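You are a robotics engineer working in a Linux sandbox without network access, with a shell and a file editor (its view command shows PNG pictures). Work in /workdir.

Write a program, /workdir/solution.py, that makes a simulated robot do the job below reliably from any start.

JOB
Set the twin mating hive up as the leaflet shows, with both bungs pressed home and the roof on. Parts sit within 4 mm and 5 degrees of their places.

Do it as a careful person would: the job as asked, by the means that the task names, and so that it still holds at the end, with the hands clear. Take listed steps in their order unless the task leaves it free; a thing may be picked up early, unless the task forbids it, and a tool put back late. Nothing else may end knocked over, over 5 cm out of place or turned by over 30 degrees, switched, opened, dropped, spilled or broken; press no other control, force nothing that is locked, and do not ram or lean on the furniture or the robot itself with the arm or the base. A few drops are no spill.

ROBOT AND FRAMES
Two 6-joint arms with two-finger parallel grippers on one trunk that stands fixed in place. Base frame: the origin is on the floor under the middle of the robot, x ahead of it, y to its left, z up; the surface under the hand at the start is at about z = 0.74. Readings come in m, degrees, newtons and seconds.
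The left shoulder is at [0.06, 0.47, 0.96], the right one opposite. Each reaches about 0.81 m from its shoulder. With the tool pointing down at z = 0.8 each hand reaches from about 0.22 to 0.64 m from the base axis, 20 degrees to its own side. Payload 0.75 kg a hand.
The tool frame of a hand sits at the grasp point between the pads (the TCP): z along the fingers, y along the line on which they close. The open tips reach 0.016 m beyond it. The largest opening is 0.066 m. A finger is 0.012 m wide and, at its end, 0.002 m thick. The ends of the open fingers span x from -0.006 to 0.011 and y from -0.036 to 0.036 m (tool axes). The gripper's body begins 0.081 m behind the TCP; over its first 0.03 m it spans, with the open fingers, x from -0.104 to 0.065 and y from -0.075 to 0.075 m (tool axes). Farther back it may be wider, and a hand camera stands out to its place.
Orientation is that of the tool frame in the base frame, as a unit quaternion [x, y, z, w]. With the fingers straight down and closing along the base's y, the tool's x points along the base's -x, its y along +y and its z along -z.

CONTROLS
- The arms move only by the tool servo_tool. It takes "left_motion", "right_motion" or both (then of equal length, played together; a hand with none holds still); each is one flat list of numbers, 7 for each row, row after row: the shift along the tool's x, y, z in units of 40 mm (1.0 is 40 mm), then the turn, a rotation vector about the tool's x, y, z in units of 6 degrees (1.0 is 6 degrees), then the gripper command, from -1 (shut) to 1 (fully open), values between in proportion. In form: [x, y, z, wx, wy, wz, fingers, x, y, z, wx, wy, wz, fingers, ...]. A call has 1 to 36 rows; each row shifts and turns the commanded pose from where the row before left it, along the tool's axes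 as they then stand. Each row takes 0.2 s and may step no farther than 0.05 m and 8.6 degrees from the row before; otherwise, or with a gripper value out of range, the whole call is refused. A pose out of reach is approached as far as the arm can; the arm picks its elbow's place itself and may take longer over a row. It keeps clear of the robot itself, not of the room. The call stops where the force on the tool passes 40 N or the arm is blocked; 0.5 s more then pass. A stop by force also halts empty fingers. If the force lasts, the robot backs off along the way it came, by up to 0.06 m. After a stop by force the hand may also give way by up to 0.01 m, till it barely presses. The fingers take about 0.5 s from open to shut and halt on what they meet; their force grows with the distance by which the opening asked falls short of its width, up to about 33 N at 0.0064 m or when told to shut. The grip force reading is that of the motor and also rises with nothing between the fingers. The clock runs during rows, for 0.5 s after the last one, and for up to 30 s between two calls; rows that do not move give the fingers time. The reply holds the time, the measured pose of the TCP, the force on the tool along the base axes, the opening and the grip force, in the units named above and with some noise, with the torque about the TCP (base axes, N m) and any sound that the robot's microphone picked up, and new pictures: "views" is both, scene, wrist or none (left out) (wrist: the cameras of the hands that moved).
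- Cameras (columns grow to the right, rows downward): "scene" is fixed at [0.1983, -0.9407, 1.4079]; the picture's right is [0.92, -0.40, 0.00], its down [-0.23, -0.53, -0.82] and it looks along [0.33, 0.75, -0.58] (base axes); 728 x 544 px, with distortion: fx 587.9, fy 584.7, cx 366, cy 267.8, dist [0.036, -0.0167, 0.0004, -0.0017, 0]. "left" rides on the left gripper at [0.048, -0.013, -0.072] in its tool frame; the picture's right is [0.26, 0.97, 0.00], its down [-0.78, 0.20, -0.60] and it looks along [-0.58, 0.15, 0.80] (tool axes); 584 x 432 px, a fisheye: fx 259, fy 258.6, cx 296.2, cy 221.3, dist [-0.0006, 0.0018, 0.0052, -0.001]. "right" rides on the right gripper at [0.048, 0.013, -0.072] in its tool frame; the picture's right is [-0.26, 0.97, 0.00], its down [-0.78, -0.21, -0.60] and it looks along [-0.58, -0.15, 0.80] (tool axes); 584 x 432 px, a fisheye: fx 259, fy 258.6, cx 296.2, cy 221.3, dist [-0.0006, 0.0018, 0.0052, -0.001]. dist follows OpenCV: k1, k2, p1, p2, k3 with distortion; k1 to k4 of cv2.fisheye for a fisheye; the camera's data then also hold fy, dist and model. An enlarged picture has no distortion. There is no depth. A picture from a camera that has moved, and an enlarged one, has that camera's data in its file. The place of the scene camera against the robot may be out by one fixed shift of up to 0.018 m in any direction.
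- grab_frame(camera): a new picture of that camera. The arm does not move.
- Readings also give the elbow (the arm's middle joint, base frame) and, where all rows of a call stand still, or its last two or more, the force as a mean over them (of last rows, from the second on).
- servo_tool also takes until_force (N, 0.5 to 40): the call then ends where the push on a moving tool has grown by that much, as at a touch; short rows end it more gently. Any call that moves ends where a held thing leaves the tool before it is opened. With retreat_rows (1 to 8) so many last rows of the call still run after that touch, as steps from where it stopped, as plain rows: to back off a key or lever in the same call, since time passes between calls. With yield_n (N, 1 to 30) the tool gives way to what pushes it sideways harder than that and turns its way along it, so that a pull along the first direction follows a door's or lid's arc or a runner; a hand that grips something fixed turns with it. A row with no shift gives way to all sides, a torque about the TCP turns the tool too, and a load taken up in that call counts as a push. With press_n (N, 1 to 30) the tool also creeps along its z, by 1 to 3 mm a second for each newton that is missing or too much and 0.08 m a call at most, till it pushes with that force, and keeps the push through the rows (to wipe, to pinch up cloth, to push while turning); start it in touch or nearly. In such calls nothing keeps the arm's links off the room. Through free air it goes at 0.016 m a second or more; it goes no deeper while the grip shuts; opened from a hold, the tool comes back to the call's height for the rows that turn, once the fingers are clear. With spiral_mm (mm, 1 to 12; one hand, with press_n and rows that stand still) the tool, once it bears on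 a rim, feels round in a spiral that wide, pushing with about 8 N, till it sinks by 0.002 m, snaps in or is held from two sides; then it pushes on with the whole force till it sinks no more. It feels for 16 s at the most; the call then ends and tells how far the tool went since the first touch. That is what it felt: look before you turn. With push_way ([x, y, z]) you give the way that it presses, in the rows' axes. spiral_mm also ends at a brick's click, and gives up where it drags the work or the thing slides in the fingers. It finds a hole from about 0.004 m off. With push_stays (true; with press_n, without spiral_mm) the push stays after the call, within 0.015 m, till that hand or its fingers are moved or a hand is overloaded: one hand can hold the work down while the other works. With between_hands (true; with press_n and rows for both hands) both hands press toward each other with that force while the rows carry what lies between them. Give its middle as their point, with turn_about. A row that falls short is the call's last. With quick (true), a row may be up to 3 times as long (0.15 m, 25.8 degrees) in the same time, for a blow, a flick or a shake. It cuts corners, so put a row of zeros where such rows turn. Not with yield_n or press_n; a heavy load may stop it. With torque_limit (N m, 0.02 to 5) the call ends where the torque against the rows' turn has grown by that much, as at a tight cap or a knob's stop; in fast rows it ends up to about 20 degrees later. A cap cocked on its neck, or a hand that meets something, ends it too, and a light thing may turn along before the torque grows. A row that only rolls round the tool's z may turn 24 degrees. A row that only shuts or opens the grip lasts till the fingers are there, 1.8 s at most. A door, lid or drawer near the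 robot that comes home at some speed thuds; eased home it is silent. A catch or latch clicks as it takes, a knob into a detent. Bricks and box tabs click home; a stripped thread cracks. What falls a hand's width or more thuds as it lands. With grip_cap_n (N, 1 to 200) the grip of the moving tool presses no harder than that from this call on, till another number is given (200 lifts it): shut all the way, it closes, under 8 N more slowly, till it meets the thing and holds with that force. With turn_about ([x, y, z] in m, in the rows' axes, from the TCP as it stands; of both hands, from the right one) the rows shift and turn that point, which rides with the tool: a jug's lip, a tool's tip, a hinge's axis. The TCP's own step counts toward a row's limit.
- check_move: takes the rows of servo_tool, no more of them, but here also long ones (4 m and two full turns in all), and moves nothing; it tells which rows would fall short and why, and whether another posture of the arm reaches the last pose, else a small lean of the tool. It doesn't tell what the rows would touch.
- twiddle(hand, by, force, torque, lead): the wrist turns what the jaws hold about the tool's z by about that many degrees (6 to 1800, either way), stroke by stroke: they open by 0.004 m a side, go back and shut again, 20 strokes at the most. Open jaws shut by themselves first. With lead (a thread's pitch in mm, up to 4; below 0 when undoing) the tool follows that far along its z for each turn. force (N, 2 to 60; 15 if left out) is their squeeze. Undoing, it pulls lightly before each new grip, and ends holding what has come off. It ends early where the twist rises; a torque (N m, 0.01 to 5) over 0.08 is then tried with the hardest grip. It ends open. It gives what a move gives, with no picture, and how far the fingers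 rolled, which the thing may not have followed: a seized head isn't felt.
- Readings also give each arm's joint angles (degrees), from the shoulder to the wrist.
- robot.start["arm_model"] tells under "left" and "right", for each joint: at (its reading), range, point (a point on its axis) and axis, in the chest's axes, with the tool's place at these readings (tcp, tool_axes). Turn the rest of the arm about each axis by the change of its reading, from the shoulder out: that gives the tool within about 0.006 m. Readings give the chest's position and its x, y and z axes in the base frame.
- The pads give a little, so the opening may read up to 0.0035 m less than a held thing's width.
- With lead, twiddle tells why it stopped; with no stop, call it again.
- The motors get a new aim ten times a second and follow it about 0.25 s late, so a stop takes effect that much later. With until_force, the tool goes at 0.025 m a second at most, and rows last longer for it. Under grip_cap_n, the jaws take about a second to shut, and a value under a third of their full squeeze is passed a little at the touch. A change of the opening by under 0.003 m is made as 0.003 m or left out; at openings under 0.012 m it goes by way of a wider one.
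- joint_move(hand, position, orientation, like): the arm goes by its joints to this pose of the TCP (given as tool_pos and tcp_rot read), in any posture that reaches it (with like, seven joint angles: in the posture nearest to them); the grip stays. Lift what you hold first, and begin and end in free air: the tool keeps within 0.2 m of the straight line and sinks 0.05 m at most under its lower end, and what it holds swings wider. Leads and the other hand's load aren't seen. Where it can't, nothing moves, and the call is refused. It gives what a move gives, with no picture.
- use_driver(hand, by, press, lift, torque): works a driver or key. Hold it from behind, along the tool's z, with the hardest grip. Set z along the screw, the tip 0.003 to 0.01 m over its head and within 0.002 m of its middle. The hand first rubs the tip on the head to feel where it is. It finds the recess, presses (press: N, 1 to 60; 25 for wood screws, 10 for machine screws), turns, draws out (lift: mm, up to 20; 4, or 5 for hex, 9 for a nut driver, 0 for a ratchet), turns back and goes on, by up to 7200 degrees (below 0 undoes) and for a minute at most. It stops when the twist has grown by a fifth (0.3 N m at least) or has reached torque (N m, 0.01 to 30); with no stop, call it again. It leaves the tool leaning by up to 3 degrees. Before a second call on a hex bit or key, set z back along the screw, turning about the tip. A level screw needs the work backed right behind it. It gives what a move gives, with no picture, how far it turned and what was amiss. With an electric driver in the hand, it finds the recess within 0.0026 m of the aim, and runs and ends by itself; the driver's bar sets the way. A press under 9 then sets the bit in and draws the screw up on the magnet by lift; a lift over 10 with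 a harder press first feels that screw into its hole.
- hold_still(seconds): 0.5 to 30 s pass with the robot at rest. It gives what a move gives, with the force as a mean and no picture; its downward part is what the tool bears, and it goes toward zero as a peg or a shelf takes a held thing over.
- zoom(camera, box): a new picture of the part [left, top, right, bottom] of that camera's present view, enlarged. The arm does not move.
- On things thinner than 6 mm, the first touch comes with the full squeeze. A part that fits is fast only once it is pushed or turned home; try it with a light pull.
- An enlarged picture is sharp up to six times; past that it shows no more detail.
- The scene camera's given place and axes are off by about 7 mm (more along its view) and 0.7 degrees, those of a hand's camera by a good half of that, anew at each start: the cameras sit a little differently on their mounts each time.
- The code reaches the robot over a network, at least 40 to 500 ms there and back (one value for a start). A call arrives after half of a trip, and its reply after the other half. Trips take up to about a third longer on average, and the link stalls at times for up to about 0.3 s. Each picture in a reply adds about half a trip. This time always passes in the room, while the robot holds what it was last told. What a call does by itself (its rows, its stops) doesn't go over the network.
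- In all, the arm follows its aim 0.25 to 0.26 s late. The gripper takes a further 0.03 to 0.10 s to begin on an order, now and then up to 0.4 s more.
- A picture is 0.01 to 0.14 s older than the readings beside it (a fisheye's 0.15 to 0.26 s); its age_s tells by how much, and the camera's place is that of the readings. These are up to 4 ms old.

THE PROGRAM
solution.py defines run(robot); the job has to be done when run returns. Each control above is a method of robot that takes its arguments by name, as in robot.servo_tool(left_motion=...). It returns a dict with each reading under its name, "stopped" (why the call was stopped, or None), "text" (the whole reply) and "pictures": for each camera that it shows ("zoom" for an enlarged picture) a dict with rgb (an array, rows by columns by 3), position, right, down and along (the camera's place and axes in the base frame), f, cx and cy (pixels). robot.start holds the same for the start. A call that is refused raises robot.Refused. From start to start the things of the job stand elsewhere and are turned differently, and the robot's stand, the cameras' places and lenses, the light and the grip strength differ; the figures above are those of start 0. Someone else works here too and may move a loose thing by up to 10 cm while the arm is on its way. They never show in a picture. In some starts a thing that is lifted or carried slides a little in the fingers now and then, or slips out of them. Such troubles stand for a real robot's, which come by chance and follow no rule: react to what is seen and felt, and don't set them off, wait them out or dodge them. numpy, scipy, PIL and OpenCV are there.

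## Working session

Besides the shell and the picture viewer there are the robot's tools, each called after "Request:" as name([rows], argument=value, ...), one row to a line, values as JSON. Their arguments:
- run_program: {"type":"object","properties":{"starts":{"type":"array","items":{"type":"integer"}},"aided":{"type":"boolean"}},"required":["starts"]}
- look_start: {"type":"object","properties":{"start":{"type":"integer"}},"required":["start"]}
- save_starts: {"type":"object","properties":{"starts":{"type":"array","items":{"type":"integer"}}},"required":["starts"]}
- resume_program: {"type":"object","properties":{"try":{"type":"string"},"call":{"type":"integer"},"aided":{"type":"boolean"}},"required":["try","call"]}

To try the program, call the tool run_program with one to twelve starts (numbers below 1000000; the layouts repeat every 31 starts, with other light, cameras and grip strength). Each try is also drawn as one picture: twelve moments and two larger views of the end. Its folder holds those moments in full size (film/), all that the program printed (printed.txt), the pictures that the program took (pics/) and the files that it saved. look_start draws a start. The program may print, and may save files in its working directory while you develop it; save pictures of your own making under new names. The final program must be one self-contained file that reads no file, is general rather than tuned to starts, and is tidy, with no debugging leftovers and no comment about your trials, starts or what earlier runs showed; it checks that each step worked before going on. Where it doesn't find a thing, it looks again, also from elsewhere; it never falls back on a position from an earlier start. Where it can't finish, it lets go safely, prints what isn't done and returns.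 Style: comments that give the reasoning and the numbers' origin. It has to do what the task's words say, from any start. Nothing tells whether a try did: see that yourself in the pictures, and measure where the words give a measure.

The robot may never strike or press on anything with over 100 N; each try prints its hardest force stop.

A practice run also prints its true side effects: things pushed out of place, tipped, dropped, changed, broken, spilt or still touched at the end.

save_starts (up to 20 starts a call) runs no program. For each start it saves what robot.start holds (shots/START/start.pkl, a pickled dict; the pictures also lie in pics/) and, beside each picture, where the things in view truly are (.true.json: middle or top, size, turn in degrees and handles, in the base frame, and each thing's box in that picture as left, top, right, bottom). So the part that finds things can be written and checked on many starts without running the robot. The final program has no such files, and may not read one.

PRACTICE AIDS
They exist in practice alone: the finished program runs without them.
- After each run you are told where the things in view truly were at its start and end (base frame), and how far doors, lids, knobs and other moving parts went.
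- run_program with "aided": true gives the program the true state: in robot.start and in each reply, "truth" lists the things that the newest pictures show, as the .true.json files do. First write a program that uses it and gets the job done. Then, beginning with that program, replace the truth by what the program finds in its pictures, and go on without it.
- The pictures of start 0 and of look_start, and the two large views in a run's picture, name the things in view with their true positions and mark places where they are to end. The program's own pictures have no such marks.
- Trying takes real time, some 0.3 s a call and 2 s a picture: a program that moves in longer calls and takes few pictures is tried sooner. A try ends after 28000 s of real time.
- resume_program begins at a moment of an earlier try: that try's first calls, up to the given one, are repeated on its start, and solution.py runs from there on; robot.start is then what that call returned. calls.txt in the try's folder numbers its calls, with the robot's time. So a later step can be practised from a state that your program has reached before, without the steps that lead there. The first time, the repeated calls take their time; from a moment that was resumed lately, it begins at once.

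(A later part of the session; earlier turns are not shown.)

```bash
cd /workdir && cat src/60_world.py src/64_looking.py src/75_seeking.py
```

```text
# ---------------------------------------------------------------------------------------------
# The world as the program knows it: the robot's readings, the belief, and looking at things.
# ---------------------------------------------------------------------------------------------

# A hand truly lies off its reading by the joints' zero errors, a shift of the arm's foot, a shift
# of the fingers and some sag.  These constants are learnt while looking; here are their spreads.
ARM_CONSTANTS = np.r_[np.array([1.3, 0.8, 1.0, 2.5, 1.3, 1.5]) * DEG, [3.5 * MM] * 3, [0.4 * DEG] * 3,
                      [1.5 * MM] * 3, [0.7 * DEG] * 3]
ARM_REST = spread(0.9, 0.25)        # what the constants leave unexplained; it changes with the posture
READING_NOISE = spread(0.15, 0.06)
BENCH_GRID = np.stack(np.meshgrid(np.arange(0.15, 1.05, 0.01), np.arange(-0.9, 0.85, 0.01), TABLE_Z, indexing="ij"), -1)[:, :, 0]


def arm_error(angles, hand):
    """How the arm's constants move the tool, in its own axes."""
    J, foot = jacobian(angles, hand), adjoint(inverse(forward(angles, hand)) @ pose(p=shoulder(hand)))
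    # Gravity bends the elbow and the wrist by the share of their longest levers that it has.
    return np.hstack([J, foot, np.eye(6)[:, :3], J[:, 2:5] * levers(angles, hand)[2:5] / (0.5, 0.2, 0.2)])


def camera_pose(data):
    axes = np.array([data["right"], data["down"], data["along"]]).T
    return pose(Rotation.from_matrix(axes).as_matrix(), data["position"])


def kind_of(name):
    return name.rstrip(" 0123456789")


class Arm:
    """One arm's latest readings."""

    def __init__(self, hand, reply):
        self.hand = hand
        self.note(reply)

    def note(self, reply):
        self.read = pose(Rotation.from_quat(reply[f"{self.hand}_tcp_rot"]).as_matrix(), reply[f"{self.hand}_tool_pos"])
        self.angles = solve(self.read, self.hand)
        self.opening = reply[f"{self.hand}_grip_width"]
        self.force = np.array(reply[f"{self.hand}_wrist_force"])


class World(Belief):
    def __init__(self, robot):
        super().__init__()
        self.robot, self.rng = robot, np.random.default_rng(0)
        self.shapes, self.robot_shapes = make_shapes(), make_robot_shapes()
        self.things, self.bench, self.bench_seen, self.heard = [], {}, np.zeros(BENCH_GRID.shape[:2], bool), ""
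        self.lenses = {camera: (data["f"], np.array([data["cx"], data["cy"]]), np.array(data["rgb"].shape[1::-1]))
                       for camera, data in robot.start["pictures"].items()}
        # The cameras' spreads are those that the robot's description gives.
        self.add("scene camera", None, camera_pose(robot.start["pictures"]["scene"]), spread([9, 9, 12], 0.6))
        self.arms = {hand: Arm(hand, robot.start) for hand in HANDS}
        for hand, arm in self.arms.items():
            self.add(f"{hand} constants", None, np.zeros(len(ARM_CONSTANTS)), np.diag(ARM_CONSTANTS ** 2))
            self.add(hand, None, arm.read, np.zeros((6, 6)))
            self.follow(hand, arm.read, arm.angles, 0)
            mount = inverse(arm.read) @ camera_pose(robot.start["pictures"][hand])
            self.add(f"{hand} camera", hand, mount, spread([2.8, 2.8, 3.8], 0.3))
            self.set_fingers(hand)

    def follow(self, hand, read_before, angles_before, kept):
        """Moves a hand's node to its new reading; only the share `kept` of its unexplained error stays."""
        arm, node, constants = self.arms[hand], self.nodes[hand], self.nodes[f"{hand} constants"]
        change = arm_error(arm.angles, hand) - kept * arm_error(angles_before, hand)
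        node.local = arm.read @ motion(kept * difference(read_before, node.local) + change @ constants.local)
        H = np.zeros((6, len(self.cov)))
        H[:, node.index], H[:, constants.index] = kept * np.eye(6), change
        self.carry(hand, H)
        self.loosen(hand, (1 - kept ** 2) * ARM_REST + READING_NOISE)

    def set_fingers(self, hand):
        for side in (-1, 1):
            self.add(f"{hand} finger {side + 1}", hand, shift(y=side * self.arms[hand].opening / 2),
                     spread([0.1, 0.2, 0.1], 0.1), self.robot_shapes[side])

    def note(self, reply):
        """Takes in the readings of a reply."""
        self.heard += str(reply.get("heard", ""))
        for hand, arm in self.arms.items():
            read, angles = arm.read, arm.angles
            arm.note(reply)
            if not np.array_equal(read, arm.read):
                self.follow(hand, read, angles, np.exp(-np.linalg.norm(arm.angles - angles) / (50 * DEG)))
            self.set_fingers(hand)

    def reading_for(self, hand, tool):
        """What the hand has to read for it to truly lie at a pose."""
        arm, constants = self.arms[hand], self.nodes[f"{hand} constants"].local
        error = difference(arm.read, self.pose(hand))
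        angles = solve(tool @ inverse(motion(error)), hand)
        error += (arm_error(angles, hand) - arm_error(arm.angles, hand)) @ constants
        return tool @ inverse(motion(error))

    def bodies(self, without=None):
        """Everything that can hide something in a picture."""
        found = [(node.shape, self.pose(name)) for name, node in self.nodes.items() if node.shape and name != without]
        for hand, arm in self.arms.items():
            frames = links(arm.angles, hand)
            found += [(self.robot_shapes["palm"], self.pose(hand)), (self.robot_shapes["forearm"], frames[3]),
                      (self.robot_shapes["upper arm"], frames[1])]
        return found

    def bench_span(self, *more):
        """The corners of the rectangle round all that was seen of the bench."""
        spots = np.vstack([BENCH_GRID[self.bench_seen][:, :2], *more])
        return np.array([spots.min(0), spots.max(0)])

    def corners(self, *names):
        return np.vstack([apply(self.pose(name), self.nodes[name].shape.corners) for name in names])

    def middle(self, name):
        return apply(self.pose(name), self.nodes[name].shape.centre)

    def footprint(self, name):
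        return footprint(apply(self.pose(name), self.nodes[name].shape.hull))

    def alike(self, kind, A, B):
        """Whether two poses of a thing are much the same."""
        shape = self.shapes[kind]
        if np.linalg.norm(apply(A, shape.centre) - apply(B, shape.centre)) > 0.008 + shape.radius / 10:
            return False
        if kind in ("bung", "flask"):
            return A[:3, 2] @ B[:3, 2] > 0.95
        angle = gap(A, B)[1] if kind in ("hive", "slide", "leaflet") else min(gap(A, B)[1], gap(A @ HALF_TURN, B)[1])
        return angle < 18 * DEG

    def lying_odds(self, shape, M):
        """A thing mostly lies steady on the bench, and else touches another; any other pose gets 0."""
        others = [(self.nodes[name].shape, inverse(self.pose(name)) @ M) for name in self.things]
        if any(np.mean(other.distance(apply(seen, shape.samples)) < -2 * MM) > 0.15 for other, seen in others):
            return 0
        if abs(apply(M, shape.hull)[:, 2].min() - TABLE_Z) < 0.01 and (shape.rests[:, 2] @ M[2, :3]).max() > np.cos(12 * DEG):
            return 1.4
        return int(any(other.distance(apply(seen, shape.probes)).min() < 8 * MM for other, seen in others))

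    def shoot(self, camera, points=None, margin=0.015):
        """An enlarged picture that holds these points, or the whole view."""
        f, middle, size = self.lenses[camera]
        low, high = (np.zeros(2), size) if camera == "scene" else (middle - 0.72 * f, middle + 0.72 * f)
        if points is not None:
            seen = apply(inverse(self.pose(f"{camera} camera")), points)
            off_axis = np.linalg.norm(seen[:, :2], axis=1, keepdims=True)
            angle = np.arctan2(off_axis, seen[:, 2:])
            # The scene camera is nearly a pinhole; a fisheye's radius grows with the angle itself.
            pixels = middle + f * unit(seen[:, :2]) * (np.tan(np.minimum(angle, 1.3)) if camera == "scene"
                                                       else np.minimum(angle, 0.75))
            room = f * margin / np.median(np.linalg.norm(seen, axis=1))
            low, high = pixels.min(0) - room, pixels.max(0) + room
            half = np.minimum(np.maximum((high - low) / 2, size / 12), size / 2)     # sharp up to six times
            centre = np.clip((low + high) / 2, half, size - half)
            low, high = centre - half, centre + half
        box = [int(value) for value in np.rint(np.r_[low, high])]
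        picture = Picture(self.robot.zoom(camera=camera, box=box)["pictures"]["zoom"], camera)
        # Each camera has a colour cast of its own, which its first, wide view of the bench tells.  Later
        # pictures may be filled by brown or cork, whose tints are only 0.11 from the bench's.
        self.bench[camera] = bench_tint(picture.rgb, self.bench.get(camera, USUAL_BENCH), 0.06 if camera in self.bench else 0.15)
        return picture

    def match(self, picture, name, extra=0):
        seen, H = self.relative(name, f"{picture.camera} camera")
        return Match(picture, self.nodes[name].shape, seen, H @ self.cov @ H.T + extra,
                     self.pose(f"{picture.camera} camera"), self.bodies(name), self.rng)

    def absorb(self, name, match, roughness=0):
        """A match is never better than a quarter of a pixel, nor than the shapes themselves."""
        seen, H = self.relative(name, f"{match.picture.camera} camera")
        blur = np.hypot(0.1 * MM, 0.25 * np.median(match.outline.pixel_size))
        surprise = difference(seen, match.measured[0]) + match.measured[1]
        noise = match.noise + spread(blur / MM, 0.1) + roughness
        # Its distance comes from its size in the picture, so a small thing far away is unsure in depth.
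        noise[:3, :3] += np.outer(*[inverse(seen)[:3, 3] * 0.15 * MM / match.shape.radius] * 2)
        # A measurement far off all expectation is more likely a little wrong than the belief is.
        oddness = surprise @ np.linalg.solve(H @ self.cov @ H.T + noise, surprise)
        self.update(H, surprise, noise * max(1, oddness / 15) ** 2)


# ---------------------------------------------------------------------------------------------
# Looking: keeping track of the known things, and finding the missing ones.
# ---------------------------------------------------------------------------------------------

# Large things come first, so that they explain their pixels and hide what lies behind them.
INVENTORY = ("roof", "hive", "full rack", "cover 1", "cover 2", "leaflet", "flask", "feeder 1", "feeder 2",
             "standing divider", "slide stand", "slide 1", "slide 2", "bung 1", "bung 2")
ROUGH = ("leaflet", "flask")                    # mere obstacles, with shapes true to some millimetres only
FIXTURES = ROUGH + ("rack", "divider stand", "slide stand")
# The share of edge points that show: over 0.45 where a thing is, under 0.35 at most chance likenesses.
CERTAIN, SURE, DOUBTFUL = 0.72, 0.42, 0.25
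LEVEL_PLAY, FREE_PLAY = spread([4, 4, 0], [0, 0, 3]), spread(3, 3)
SEATED_PLAY = spread([1.2, 1.2, 0.7], [0.5, 0.5, 0.8])
SURE_FRONT = 60         # the landing board's whole length, seen twice

Seat = collections.namedtuple("Seat", "base local")
# Where the parts that come on a stand have their places on it.
STANDS = {"divider": [Seat("divider stand", placed(0, 0, 8, 0))],
          "frame": [Seat("rack", placed(*place, 0)) for _, place in GROUPS["full rack"][1:]],
          "slide": [Seat("slide stand", turned @ placed(x, 0, 8, -90) @ pose(turn(0, 3 * DEG)))       # its tab's weight tilts it
                    for x in (-28.8, 31.7) for turned in (np.eye(4), HALF_TURN)]}


class Looker(World):
    def __init__(self, robot):
        super().__init__(robot)
        # For each thing not in sight: its last pose, and how high over the bench it may lie tumbled.
        self.missing = {name: (None, 0.02 * (kind_of(name) == "slide")) for name in INVENTORY}
        self.seated, self.unchecked, self.front_odds = {}, [], 0
        # Things that only one view has shown so far, and the poses of those that a second view did not bear out.
        self.unconfirmed, self.phantoms = {}, []

    def seat_pose(self, seat):
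        return self.pose(seat.base) @ seat.local

    def free_seats(self, kind):
        seats = [Seat("hive", M) for M in SEATS.get(kind, ())]
        if kind == "bung":
            # A bung follows its cover's hole: its 6 mm stem goes into a board whose top is at 10 mm.
            seats = [Seat(name, shift(z=4 * MM)) for name in self.seated if kind_of(name) == "cover"]
        taken = [self.seat_pose(seat)[:3, 3] for name, seat in self.seated.items() if kind_of(name) == kind]
        return [seat for seat in seats if all(np.linalg.norm(self.seat_pose(seat)[:3, 3] - place) > 0.01 for place in taken)]

    def put(self, name, M, cov, play):
        """play: how the thing may have moved between two looks."""
        self.add(name, None, M, cov, self.shapes[kind_of(name)])
        self.nodes[name].play = play
        self.things.append(name)
        self.missing.pop(name, None)

    def forget(self, name):
        self.things.remove(name)
        self.nodes[name].shape = None

    def lose(self, name, mistaken=False):
        """A thing is not where it was believed to be: it was moved, or it fell, maybe onto something."""
        tops = [self.corners(other)[:, 2].max() - TABLE_Z for other in self.things
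                if other not in (name, *ROUGH) and ground_gap(self.footprint(name), self.footprint(other)) < 0.02]
        self.missing[name] = self.pose(name), max([0.02, *tops]) * (name not in ("hive", *FIXTURES))
        if mistaken or name in self.unconfirmed:
            self.phantoms.append((kind_of(name), self.pose(name)))
        if name in self.unconfirmed:
            self.missing[name] = self.unconfirmed.pop(name)[0]
        self.unseat(name)
        self.forget(name)

    def assume_seated(self, name, seat):
        """Takes a part to be in a seat, until a check says otherwise."""
        self.attach(name, seat.base)
        self.seated[name] = seat
        self.unchecked.append(name)

    def unseat(self, name):
        self.seated.pop(name, None)
        self.unchecked = [other for other in self.unchecked if other != name]

    def level(self, name):
        """A thing that stands upright on the bench, or in its stand, has that one's height and hardly a tilt."""
        (M, H), stands = self.relative(name, None), STANDS.get(kind_of(name))
        height = TABLE_Z + (stands[0].local[2, 3] if stands else 0)
        in_hive = name != "hive" and "hive" in self.things and ground_gap(self.footprint(name), self.footprint("hive")) < -0.01
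        if M[2, 2] > 0.98 and M[2, 3] < height + 0.012 and not in_hive:
            flat = standing(M[0, 3], M[1, 3], height, yaw_of(M))
            self.update(H[2:5], difference(M, flat)[2:5], spread(0.3, 2 if stands else 0.1)[2:5, 2:5])
            self.nodes[name].play = LEVEL_PLAY

    def enter(self, name, match):
        """Takes a thing that was found into the belief."""
        M, tumbled = match.found, self.missing[name][1]
        if kind_of(name) in SEATS:
            self.unconfirmed[name] = self.missing[name], match.view
        if tumbled:
            self.put(name, M, spread(50, 20), FREE_PLAY)
        else:
            self.put(name, standing(M[0, 3], M[1, 3], TABLE_Z, yaw_of(M)), spread([50, 50, 0.3], [0.1, 0.1, 20]), LEVEL_PLAY)
        self.absorb(name, match, spread(8, 1.5) * (name in ROUGH))
        if tumbled:
            self.level(name)
        for number, (kind, place) in enumerate(GROUPS.get(name, ())):
            part = f"frame {number}" if kind == "frame" else kind
            self.put(part, np.eye(4), spread([1.5, 1, 0.3], [0.5, 0.3, 0.7]) * bool(number), LEVEL_PLAY)
            self.nodes[part].parent, self.nodes[part].local = name, pose(p=np.array(place) * MM)
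            self.attach(part, None)
        if name in GROUPS:
            self.forget(name)
        if kind_of(name) in RESTS:
            self.bench_seen |= ground_gap(footprint(BENCH_GRID[:, :, None]), self.footprint(name)) < 0.01
        if name == "hive":
            self.front_odds = 0
            self.weigh_front(match.picture)
        elif "hive" in self.things:
            for (base, local), turned in itertools.product(self.free_seats(kind_of(name)), likenesses(kind_of(name))):
                distance, angle = gap(self.pose(base) @ local @ turned, M)
                if distance < 6 * MM and angle < 10 * DEG and name not in self.seated:
                    self.assume_seated(name, Seat(base, local @ turned))

    def discover(self, camera):
        """Looks for the missing things in a camera's whole view."""
        whole = Search(self, self.shoot(camera))
        self.see_fingers(whole.picture)
        whole.map_bench()
        for name in list(self.missing):
            self.pick_out(whole, name)

    def pick_out(self, whole, name):
        """Tests the best guesses for a thing, each in an enlarged picture."""
        kind, shape, (last, tumbled), tried = kind_of(name), self.shapes[kind_of(name)], self.missing[name], []
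        seats = STANDS.get(kind, []) + ([] if last is None else self.free_seats(kind))
        places, hints = [self.seat_pose(seat) for seat in seats if seat.base in self.things], [] if last is None else [last]

        def odds(match):
            """A thing is likeliest near its last place, and with the same side up."""
            return match.merit + (0 if last is None else match.found[2, :3] @ last[2, :3] / 4 - gap(match.found, last)[0] / 0.2)

        for guess in sorted(whole.find(kind, tumbled, hints, places), key=odds, reverse=True):
            middle = apply(guess.found, shape.centre)
            if (guess.support < DOUBTFUL or guess.filled < 0.4 or len(tried) == 3
                    or any(np.linalg.norm(middle - other) < shape.radius / 2 for other in tried)):
                continue
            tried.append(middle)
            close = self.shoot(whole.picture.camera, apply(guess.found, shape.corners), 0.02)
            for match in sorted(Search(self, close).find(kind, tumbled, [guess.found, *hints], places), key=odds)[-1:]:
                enough = DOUBTFUL if name in ROUGH else SURE if match.credible else CERTAIN
                if match.support > enough and (match.filled > 0.55 or match.support > CERTAIN and match.filled > 0.3):
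                    self.enter(name, match)
                    return

    def see_fingers(self, picture):
        """The fingers' outlines tell how the camera sits on its hand."""
        for name in (f"{picture.camera} finger 0", f"{picture.camera} finger 2"):
            if name in self.nodes:
                match = self.match(picture, name)
                if match.count >= 30 and match.support > 0.6:
                    self.absorb(name, match, spread(0.2, 0.3))

    def track(self, picture, name):
        """True if the thing shows near its believed pose, False if it is gone, None if the picture cannot tell."""
        play = self.nodes[name].play
        match = expected = self.match(picture, name)
        if match.count < 25:
            return None
        # The worse the match, the farther afield a better one is sought; a few points would fit in many places.
        moved = 0
        for enough, scale, fewest in ((0.85, 1, 0), (0.55, 12, 80)):
            if match.support < enough:
                other = self.match(picture, name, scale * play)
                if other.count > np.clip(0.7 * match.count, fewest, 150) and other.score > match.score + 0.25:
                    match, moved = other, scale
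        if match.support < CERTAIN:
            # In deep shade a thing loses its colour, so only the bench's own colour tells that it is gone.
            labels = match.face_labels(self.bench[picture.camera])
            bare = np.mean(labels == BENCH) > 0.5
            if bare or match.support < SURE or name != "hive" and np.isin(labels, COLOURS[kind_of(name)]).mean() < 0.4:
                return False if (bare or expected.support < DOUBTFUL) and expected.count > 60 else None
        self.loosen(name, 4 * moved * play)
        self.absorb(name, match)
        # A chance likeness to an upright thing does not outlast a change of the viewpoint by a fifth of its distance.
        if (name in self.unconfirmed and match.support > CERTAIN and match.count > 60 and self.pose(name)[2, 2] > 0.98
                and gap(match.view, self.unconfirmed[name][1])[0] > 0.2 * np.linalg.norm(match.seen[:3, 3])):
            del self.unconfirmed[name]
        return True

    def weigh_front(self, picture):
        """The landing board tells the hive's front from its back: it shows green where the bench would show."""
        node, view = self.nodes["hive"], self.pose(f"{picture.camera} camera")
        for side in (-1, 1):
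            spots = apply(inverse(view) @ self.pose("hive"), np.linspace((-125, side * 87, 4), (125, side * 87, 4), 30) * MM)
            pixels = picture.project(spots)
            shown = picture.inside(pixels) & (trace(self.bodies(), view, picture.rays(pixels))[0] > spots[:, 2] - 0.015)
            labels = paint_labels(picture.colours(pixels[None]), self.bench[picture.camera])[0, shown]
            self.front_odds -= side * (np.sum(labels == GREEN) - np.sum(labels == BENCH))
        if self.front_odds < 0:
            H = np.zeros((6, len(self.cov)))
            H[:, node.index] = adjoint(HALF_TURN)
            self.front_odds, node.local = -self.front_odds, node.local @ HALF_TURN
            self.carry("hive", H)

    def look(self, camera, names, points=None):
        """One picture of some points, or of the whole view; tells for each thing what track does."""
        picture = self.shoot(camera, points)
        self.see_fingers(picture)
        seen = {name: self.track(picture, name) for name in names}
        if seen.get("hive") and self.front_odds < SURE_FRONT:
            self.weigh_front(picture)
        return seen


# ---------------------------------------------------------------------------------------------
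# Looking about with the hands' cameras.
# ---------------------------------------------------------------------------------------------

class Seeker(Mover):
    def view_from(self, hand, target, distance, preferred):
        """A free hand pose whose camera looks at a point from near a direction, or None."""
        count, rng = 1500, self.rng
        R = (turn(2, rng.uniform(-np.pi, np.pi, count)) @ turn(0, np.pi + rng.uniform(0.1, 1.0, count))
             @ turn(2, rng.uniform(-np.pi, np.pi, count)))
        cameras = pose(R, target - distance * R[:, :, 2])
        tools = cameras @ inverse(self.nodes[f"{hand} camera"].local)
        angles = solve(tools, hand)
        cost = strain(angles) + 0.3 * abs(angles[:, [3, 5]]).sum(1) - 4 * R[:, :, 2] @ unit(preferred)
        best = np.argsort(cost)[:60]
        room = clearance(tools[best], *self.surroundings(hand))
        # Things not yet found are no taller than this, the flask and the leaflet apart.
        best = best[(room > 0.02) & np.isfinite(cost[best]) & (tools[best, 2, 3] > TABLE_Z + 0.16)]
        return tools[best[0]] if len(best) else None

    def review(self, names):
        """Looks at things through the scene camera, at doubtful ones also enlarged; those that are gone become missing."""
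        for name, seen in self.look("scene", names).items():
            if seen is False and self.look("scene", [name], self.corners(name))[name] is False:
                self.lose(name)

    def unseated(self):
        return [name for name in self.around(*ROUGH) if name not in self.seated]

    def look_from(self, hand, tool):
        self.rest(OTHER_HAND[hand])
        self.travel(hand, tool)
        if self.arms[hand].fingers < 1:
            self.set_opening(hand, FULL_OPENING)
        self.look(hand, self.unseated())
        if self.missing:
            self.discover(hand)

    def survey(self):
        """The first look round.  Seeing the same things through all three cameras also ties these together."""
        for hand in HANDS:
            self.rest(hand)
        self.discover("scene")
        for hand, (x, y) in itertools.product(HANDS, ((0.45, 0.35), (0.5, 0.08))):
            tool = self.view_from(hand, np.array([x, -y * SIDE[hand], 0.76]), 0.36, [0.6, 0.2 * SIDE[hand], -1])
            if tool is not None:
                with contextlib.suppress(Trouble):
                    self.look_from(hand, tool)

    def in_view(self, view, spots, bodies, widest):
        seen = apply(inverse(view), spots)
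        shown = np.flatnonzero(unit(seen)[:, 2] > np.cos(widest))
        return shown[trace(bodies, view, seen[shown] / seen[shown, 2:])[0] > seen[shown, 2] - 0.01]

    def close_up(self, name):
        """Brings a hand's camera to where it sees most of a thing; returns that hand, if there is one."""
        shape, choices = self.nodes[name].shape, []
        spots, things = apply(self.pose(name), shape.points[::10]), self.solids(self.around())
        for hand, distance in itertools.product(HANDS, shape.radius + np.linspace(0.17, 0.29, 10)):
            tool = self.view_from(hand, self.middle(name), distance, self.rng.normal(size=3) - UP)
            if tool is not None:
                view = tool @ self.nodes[f"{hand} camera"].local
                shown = self.in_view(view, spots, things + self.hand_bodies(tool, FULL_OPENING)[:2], 0.55)
                choices.append((len(shown) * self.rng.uniform(0.8, 1) / np.sqrt(distance), hand, tool))
        if not choices:
            return None
        _, hand, tool = max(choices, key=lambda choice: choice[0])
        self.rest(OTHER_HAND[hand])
        self.travel(hand, tool)
        self.set_opening(hand, FULL_OPENING)
        return hand

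    def confirm(self, name):
        """Takes a close look at a thing that only one view has shown.  In doubt it is sought afresh; the two finds have to agree."""
        hand = self.close_up(name)
        if hand:
            self.look(hand, self.unseated())
        entry = self.unconfirmed.pop(name, None)
        if hand and entry:
            (last, tumbled), first = entry[0], self.pose(name)
            self.lose(name)
            self.missing[name] = first, tumbled
            self.discover(hand)
            if name in self.things and self.alike(kind_of(name), first, self.pose(name)):
                del self.unconfirmed[name]
            else:
                self.phantoms.append((kind_of(name), first))
                if name in self.missing:
                    self.missing[name] = last, tumbled

    def seek(self, wanted, views=8):
        """Looks for things through the scene camera, then from wherever a hand sees most of what is left."""
        for hand in HANDS:
            self.rest(hand)
        self.review([name for name in self.around(*ROUGH) if name in FIXTURES])
        self.discover("scene")
        low, high = self.bench_span(SURE_BENCH)
        spots = BENCH_GRID[::2, ::2].reshape(-1, 3)
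        spots = spots[((spots[:, :2] > low) & (spots[:, :2] < high)).all(1) & (spots[:, 0] < 0.8)]
        odds, things = np.ones(len(spots)), self.solids(self.around())
        # Each spot is lifted onto whatever stands there, as seen from far above.
        above = pose(turn(0, np.pi), (0.5, 0, TABLE_Z + 5))
        seen = apply(inverse(above), spots)
        spots[:, 2] = above[2, 3] + 0.01 - trace(things, above, seen / seen[:, 2:])[0]
        for last, _ in self.missing.values():
            if last is not None:
                odds += 60 * np.exp(-0.5 * (np.linalg.norm(spots[:, :2] - last[:2, 3], axis=1) / 0.08) ** 2)
        odds[self.in_view(self.pose("scene camera"), spots, self.bodies(), 0.55)] *= 0.2
        for _ in range(views):
            if not any(name in self.missing for name in wanted):
                return
            choices = []
            for target, hand in itertools.product(self.rng.choice(spots, 10, p=odds / odds.sum()), HANDS):
                tool = None if self.arms[hand].load else self.view_from(hand, target, 0.3, self.rng.normal(size=3) - 2 * UP)
                if tool is not None:
                    view = tool @ self.nodes[f"{hand} camera"].local
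                    shown = self.in_view(view, spots, things + self.hand_bodies(tool, self.arms[hand].opening)[:2], 0.55)
                    choices.append((hand, tool, shown[np.linalg.norm(spots[shown] - view[:3, 3], axis=1) < 0.42]))
            if choices:
                hand, tool, shown = max(choices, key=lambda choice: odds[choice[2]].sum())
                odds[shown] *= 0.15
                self.look_from(hand, tool)
        # Nothing else was found, so a pose that was rejected may have been right after all.
        if any(name in self.missing for name in wanted):
            self.phantoms = []
```

```bash
cd /workdir && cat dev/hl dev/seg; dev/seg 032_start43 222 246 | cut -c1-220 | head -90
```

```text
#!/usr/bin/env python
"""hl RUN [from-call]: one-line story"""
import sys,re
out=[];n0=int(sys.argv[2]) if len(sys.argv)>2 else 0;n=0
for l in open(f'/workdir/runs/{sys.argv[1]}/log.txt'):
    w=l.split();m=re.search(r'#(\d+)',l)
    if m:n=int(m[1])
    if not w or n<n0:continue
    sh=lambda s:s.replace('right','R').replace('left','L').replace('the ','')
    if w[0]=='REACH':out.append(f"{w[1]}{w[2][0].upper()}:{''.join(w[3:[i for i,x in enumerate(w) if x.startswith('pinch')][0]])}")
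    elif w[0]=='CONFIRM':out.append('?'+w[2]+(w[3] if w[3].isdigit() else ''))
    elif w[0]=='SET':out.append('set')
    elif w[0]=='CHECK':out.append('OK.')
    elif w[0] in('PASS','PUTDOWN','DRAWOUT','SEEK','BLIND','HAUL','TOUCH'):out.append(w[0].lower())
    elif w[0]=='REFIT':out.append('refit'+w[1][0])
    elif w[0]=='press(2,)' and 'swayTrue' in l:out.append('~')
    elif w[0]=='TROUBLE':out.append('['+sh(' '.join(w[1:]))[:75].replace('stopped: stopped in row','row').replace(' hand)',')')+']')
    elif w[0]=='NOTE' and 'heard' in l:out.append('<'+' '.join(w[3:])+'>')
    elif w[0] in('CRASH','END'):out.append(l.strip())
print(sys.argv[1],' '.join(out))
#!/usr/bin/env python
"""seg RUN a b [regex]: log lines between calls"""
import sys,re
a,b=int(sys.argv[2]),int(sys.argv[3]);n=0
for l in open(f'/workdir/runs/{sys.argv[1]}/log.txt'):
    m=re.search(r'#(\d+)',l)
    if m:n=int(m[1])
    if a<=n<=b and (len(sys.argv)<5 or re.search(sys.argv[4],l)):print(l.rstrip().replace(' d (0.0 0.0 0.0) (0.0 0.0 0.0)','')[:170])
    glide #222 miss(-0.1 -1.6 -1.6) 0.4 F(8 -6 -1)
   track #223 left hive True s0.80/1.32 n339 s0.80/1.31 n339 d (-0.1 0.0 -0.1) (0.1 0.1 -0.0)
   track #223 left feeder 1 True s0.74/1.13 n450 s0.72/1.30 n450 d (-3.2 2.1 -1.6) (0.7 0.5 0.6)
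  watch #223 feeder 1 off(1.8 1.2 18.7)(0.5 -1.0 0.6) sd(0.4 0 TRUE (-1 0 0)t0
    glide #224 miss(-0.8 1.0 1.1) 0.3 F(-6 5 -1)
    glide #225 miss(0.6 0.1 -0.7) 0.2 F(-7 5 -1)
   track #226 left hive True s0.78/1.20 n352 s0.78/1.20 n352 d (-0.0 0.3 -0.0) (0.1 0.0 0.0)
   track #226 left feeder 1 True s0.74/1.12 n450 s0.69/1.23 n450 d (-0.5 0.1 0.2) (0.2 0.3 0.3)
  watch #226 feeder 1 off(0.5 0.2 19.4)(0.0 -0.2 0.3) sd(0.3 0 TRUE (-1 0 0)t0
    glide #227 miss(-0.6 -0.5 1.1) 0.2 F(-6 6 -0)
    glide #228 miss(0.6 -2.9 5.1) 0.7 F(-0 0 4)
    press(2,) swayTrue
      #229 moved(-0.6 2.0 -4.4) F(6 -5 3) off(-0.0 -1.3 9.7)(-0.7 -0.1 -0.2) sd(0.
    glide #230 miss(0.0 1.1 -5.2) 0.7 F(-6 4 6)
   track #231 left hive True s0.70/0.96 n318 s0.70/0.94 n319 d (0.4 0.3 -0.4) (0.1 -0.1 0.0)
   track #231 left feeder 1 True s0.81/1.17 n450 s0.72/1.24 n450 d (0.3 -0.0 -0.0) (0.1 -0.1 0.0)
   track #232 scene hive True s0.88/1.86 n450 d (-0.0 -0.0 0.0) (-0.0 -0.0 0.0)
   track #232 scene feeder 1 True s0.60/0.72 n432 s0.69/0.90 n427 d (-0.1 -0.1 -0.0) (-0.2 -0.3 0.2)
  watch #232 feeder 1 off(-0.3 1.2 -0.5)(0.2 0.1 -0.1) sd(0.2  TRUE (-1 0 0)t0
 LETGO #232 q(-37 47 59 -21 64 -122) F(-6 4 6) w31.0
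    glide #234 miss(-4.5 2.9 -17.3) 2.4 F(10 -8 -7)
    glide #235 miss(-4.8 6.2 -27.0) 3.5 F(5 -6 -10)
CHECKPOINT 235 step  real 826 cpu 98
  (before check off(-0.3 1.2 -0.5)(0.2 0.1 -0.1) sd(1.5
   track #236 left hive True s0.05/-1.92 n285 s0.66/0.71 n281 d (-5.8 24.9 0.5) (0.1 0.1 0.7)
   vote #236 left feeder 1 1 s0.84/1.49 n450 s0.84/1.55 n450 s0.84/1.51 n450
   track #237 scene hive True s0.88/1.82 n450 d (0.1 0.3 0.1) (0.0 0.0 0.0)
   vote #237 scene feeder 1 1 s0.75/1.13 n443 s0.74/1.18 n407 s0.77/1.19 n404
   track #237 left feeder 1 True s0.84/1.49 n450 s0.84/1.49 n450 d (-0.7 0.8 0.3) (1.1 -0.3 -0.1)
   track #237 scene feeder 1 True s0.78/1.16 n440 s0.75/1.12 n443 d (-0.3 -0.1 0.0) (-0.3 0.2 -0.0)
 CHECK #237 feeder 1 off(0.0 0.9 0.2)(-0.1 -0.8 -0.1) sd(0.3 0.2 0.3)(0.1 0.2 0.1) TRUE (-1 0 0)t0
CHECKPOINT 237 step  real 831 cpu 99
   track #238 scene roof True s0.97/2.42 n369 d (0.0 0.0 -0.0) (-0.0 -0.0 0.0)
   track #238 scene hive True s0.58/0.14 n450 s0.61/0.26 n450 d (-0.1 -0.1 0.0) (-0.0 -0.0 -0.0)
   track #238 scene frame 1 True s0.64/0.64 n39 s0.63/0.46 n43 d (-0.0 0.0 -0.0) (-0.0 -0.0 0.0)
   track #238 scene frame 2 True s0.80/1.23 n30 s0.77/1.21 n30 d (-0.0 -0.0 -0.0) (-0.0 0.0 0.0)
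   track #238 scene cover 1 True s0.84/1.76 n247 s0.85/1.76 n247 d (0.0 -0.0 0.0) (0.0 0.0 -0.0)
   track #238 scene cover 2 True s0.76/0.57 n62 s0.79/0.60 n62 d (0.0 0.1 0.0) (0.0 -0.0 -0.0)
   track #238 scene slide 2 True s0.91/1.50 n32 d (0.0 0.0 -0.0) (-0.0 0.0 0.0)
   track #238 scene bung 2 True s0.73/0.96 n37 s0.84/1.15 n37 d (0.0 0.0 -0.0) (0.0 -0.0 0.2)
   track #238 scene slide 1 True s0.52/0.27 n87 s0.52/0.27 n87 s0.60/0.81 n72 d (0.0 -0.0 -0.0) (0.0 -0.0 0.0)
   track #238 scene bung 1 True s0.71/0.79 n34 s0.68/0.72 n34 d (-0.0 0.0 -0.0) (-0.0 0.0 -0.1)
REACH #238 left frame 3 pinch(0 0 87) w22 tilt23 err(1 1 -0) yaw-0 tilt0/0
   nudge left (0 0 24)
    glide #240 miss(-6.3 -1.7 -16.7) 1.7 F(5 -7 -13)
    glide #241 miss(0.8 3.4 -9.3) 1.4 F(10 -9 -15)
    glide #242 miss(1.7 3.3 -10.5) 1.0 F(20 -15 -14)
  STOP #243 stopped in row 4 (left hand): the arm was blocked (hand on something outside); the commanded pose is now the measured one
TROUBLE #243 the left arm stopped: stopped in row 4 (left hand): the arm was blocked (hand on something outside); the commanded pose is now the measured one
    glide #246 miss(0.3 2.0 -11.0) 1.2 F(1 -2 -2)
```

```bash
cd /workdir && ls runs/032_start43 | head -20; grep -n "" runs/032_start43/calls.txt | sed -n 231,247p | cut -c1-260; cat dev/hooks.py | head -120
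```

```text
calls.pkl
calls.txt
cp
film
film.png
log.txt
pics
printed.txt
solution.py
views.pkl
231:231 538.6 s zoom
232:232 539.2 s zoom
233:233 541.0 s servo_tool
234:234 543.6 s servo_tool
235:235 545.8 s servo_tool
236:236 546.0 s zoom
237:237 546.8 s zoom
238:238 547.6 s zoom
239:239 553.0 s servo_tool
240:240 555.0 s servo_tool
241:241 556.8 s servo_tool
242:242 558.3 s servo_tool
243:243 559.8 s servo_tool
244:244 561.1 s hold_still
245:245 562.6 s servo_tool
246:246 565.2 s servo_tool
247:247 567.4 s servo_tool
"""dev: recording robot and replay"""
import pickle,time,numpy as np,cv2,os
class Recorder:
    def __init__(s,robot):
        s._r=robot;s.Refused=robot.Refused;s.start=robot.start;s.n=0;s.f=open('calls.pkl','wb');s.last=robot.start;s.truth=robot.start.get('truth')
        s._dump(('start',{},robot.start))
    def _dump(s,rec):
        m,k,r=rec;r=dict(r)
        if r.get('pictures'):r['pictures']={c:{**p,'rgb':cv2.imencode('.png',p['rgb'],[cv2.IMWRITE_PNG_COMPRESSION,1])[1]} for c,p in r['pictures'].items()}
        pickle.dump((m,k,r),s.f);s.f.flush()
    def __getattr__(s,m):
        def call(**k):
            r=getattr(s._r,m)(**k);s.n+=1;s._dump((m,k,r));s.last=r
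            for key in r:
                if not(key in("stopped","text","t","truth","pictures") or key.startswith(("stops so","stopped in")) or key.startswith(('left','right','chest')) or 'times;' in key) or 'out of reach' in key:log(f'  NOTE #{s.n} {key}: {r[key]}')
            if r.get('stopped'):log(f'  STOP #{s.n}',r['stopped'])
            if r.get('truth'):s.truth=r['truth']
            return r
        return call
def records(run):
    f=open(f'/workdir/runs/{run}/calls.pkl','rb');out=[]
    while True:
        try:out.append(pickle.load(f))
        except (EOFError,pickle.UnpicklingError):return out
def decode(r):
    r=dict(r)
    if r.get('pictures'):r['pictures']={c:{**p,'rgb':cv2.imdecode(p['rgb'],1)} for c,p in r['pictures'].items()}
    return r
class End(BaseException):pass
class Replay:
    class Refused(Exception):pass
    def __init__(s,run,stop=None):
        s.recs=records(run);s.start=s.last=decode(s.recs[0][2]);s.n=0;s.stop=stop;s.truth=s.start.get('truth')
    def __getattr__(s,m):
        def call(**k):
            if s.n+1>=len(s.recs) or s.n==s.stop:raise End('end')
            name,kk,r=s.recs[s.n+1]
            if name!=m or kk.get('camera')!=k.get('camera'):raise End(f'diverged at {s.n+1}: {name} vs {m}')
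            s.n+=1;s.last=decode(r)
            if r.get('truth'):s.truth=r['truth']
            return s.last
        return call

# ---- logging
import sol
LOG=[None];T0=time.time()
def log(*a):
    if LOG[0] is None:LOG[0]=open('log.txt','w')
    print(*a,file=LOG[0],flush=True)
def f1(v,n=1):return '('+' '.join(f'%.{n}f'%x for x in np.ravel(v))+')'
def show(M):
    r=sol.Rotation.from_matrix(M[:3,:3]).as_euler('ZYX',degrees=True);return f1(M[:3,3]*1000)+f1(r)
def wrap_method(cls,name,after):
    f=getattr(cls,name)
    def g(self,*a,**k):
        r=f(self,*a,**k);after(self,r,*a,**k);return r
    setattr(cls,name,g)
def truth_error(w,name):
    """believed minus true centre (mm) and yaw"""
    NM={'hive':'twin mating hive','divider':'divider','frame':'mini frame','feeder':'mini feeder','cover':'inner cover','roof':'mating hive roof','slide':'queen guard slide','bung':'cork bung'}
    k=sol.kind_of(name);T=[t for t in getattr(w.robot,'truth',None) or [] if t['name']==NM.get(k)]
    if not T:return ''
    M=w.pose(name);c=sol.apply(M,w.shapes[k].centre);t=min(T,key=lambda t:np.linalg.norm(c-t['centre']))
    y=np.degrees(sol.yaw_of(M))-t['yaw'];y=(y+180)%360-180 if k in('hive','slide') else (y+90)%180-90
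    return 'err'+f1((c-t['centre'])*1000,0)+('' if k=='bung' else ' yaw%.0f'%y)+' tilt%.0f/%d'%(np.degrees(np.arccos(min(1,M[2,2]))),t['tilt'])
def install():
    def found(s,r,kind,*a,**k):log(f'   find #{s.world.robot.n} {s.picture.camera} f{s.picture.f:.0f} {kind}:',*['[s%.2f f%.2f m%.2f n%d %s]'%(m.support,m.filled,m.merit,m.count,f1(m.found[:2,3]*1000,0)) for m in r[:3]])
    wrap_method(sol.Search,'find',found)
    def entered(s,r,name,*a):log(f' enter {name}',show(s.pose(name)),truth_error(s,name))
    wrap_method(sol.Looker,'enter',entered)
    def matched(s,r,pic,name,extra=0):s.__dict__.setdefault('_m',[]).append(r);s._m=s._m[-3:]
    wrap_method(sol.World,'match',matched)
    f=sol.Looker.track
    def track(s,pic,name):
        s._m=[];cam=pic.camera+' camera';A=s.relative(name,cam)[0];r=f(s,pic,name)
        if s._m[0].count>=25:
            d=sol.difference(A,s.relative(name,cam)[0])
            log(f'   track #{s.robot.n} {pic.camera} {name} {r}',*['s%.2f/%.2f n%d'%(m.support,m.score,m.count) for m in s._m],'d',f1(d[:3]*1000),f1(np.degrees(d[3:])))
        return r
    sol.Looker.track=track

# ---- step logging and checkpoints
def trace_call(cls,name,before=None,after=None):
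    f=getattr(cls,name)
    def g(s,*a,**k):
        if before:log(before(s,*a,**k))
        r=f(s,*a,**k)
        if after:log(after(s,r,*a,**k))
        return r
    setattr(cls,name,g)
def seat_off(w,name):
    k=sol.kind_of(name)
    if k not in sol.SEATS or 'hive' not in w.things or name not in w.things:return ''
    seats=[sol.Seat('hive',S@L) for S in sol.SEATS[k] for L in sol.likenesses(k)[:2]] if k!='bung' else [sol.Seat(n,sol.shift(z=.004)) for n in w.seated if 'cover' in n]
    if not seats:return ''
    o,b=min(((w.off_seat(name,S),S.base) for S in seats),key=lambda o:np.linalg.norm(o[0][0][:2])+.05*np.linalg.norm(o[0][1]))
    sd=np.sqrt(np.diag(w.doubt(name,b)))
    return 'off'+f1(o[0]*1000)+f1(np.degrees(o[1]))+' sd'+f1(sd[:3]*1000)+f1(np.degrees(sd[3:]))
def true_off(w,name):
    NM={'divider':'divider','frame':'mini frame','feeder':'mini feeder','cover':'inner cover','roof':'mating hive roof','slide':'queen guard slide','bung':'cork bung'}
    k=sol.kind_of(name);tr=getattr(w.robot,'truth',None) or [];hv=[t for t in tr if t['name']=='twin mating hive'];T=[t for t in tr if t['name']==NM[k]]
    if not hv or not T:return ''
    hv=hv[0];Rz=sol.turn(2,np.radians(hv['yaw']));o=np.array(hv['centre'])+Rz@[0,.010,0];o[2]=.74
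    d,t=min((((np.array(t['centre'])-o)@Rz-sol.apply(S,w.shapes[k].centre),t) for t in T for S in sol.SEATS[k]),key=lambda e:np.linalg.norm(e[0]))
    return f1(d*1000,0)+'t%d'%t['tilt']
def checkpoint(w,tag):
    r=w.robot;w.robot=None;keep={k:w.__dict__.pop(k) for k in('shapes','robot_shapes','grips','_m','_pic') if k in w.__dict__}
    sh={n:x.shape for n,x in w.nodes.items()};ids={id(v):('s',k) for k,v in keep['shapes'].items()}|{id(v):('r',k) for k,v in keep['robot_shapes'].items()}
    for x in w.nodes.values():x.shape=ids.get(id(x.shape))
    os.makedirs('cp',exist_ok=True);pickle.dump(w,open(f'cp/{r.n+r.base}.pkl','wb'))
    for n,x in w.nodes.items():x.shape=sh[n]
    w.robot=r;w.__dict__.update(keep);log(f'CHECKPOINT {r.n+r.base} {tag}')
def restore(path,robot):
    import __main__
    if not hasattr(__main__,'Refused'):__main__.Refused=Replay.Refused
    w=pickle.load(open(path,'rb'));w.robot=robot;w.shapes=sol.make_shapes();w.robot_shapes=sol.make_robot_shapes()
    w.grips={k:sol.Grips(k,w.shapes[k],w.robot_shapes) for k in sol.PINCHES}
    for x in w.nodes.values():
        if x.shape:x.shape=(w.shapes if x.shape[0]=='s' else w.robot_shapes)[x.shape[1]]
    return w
```

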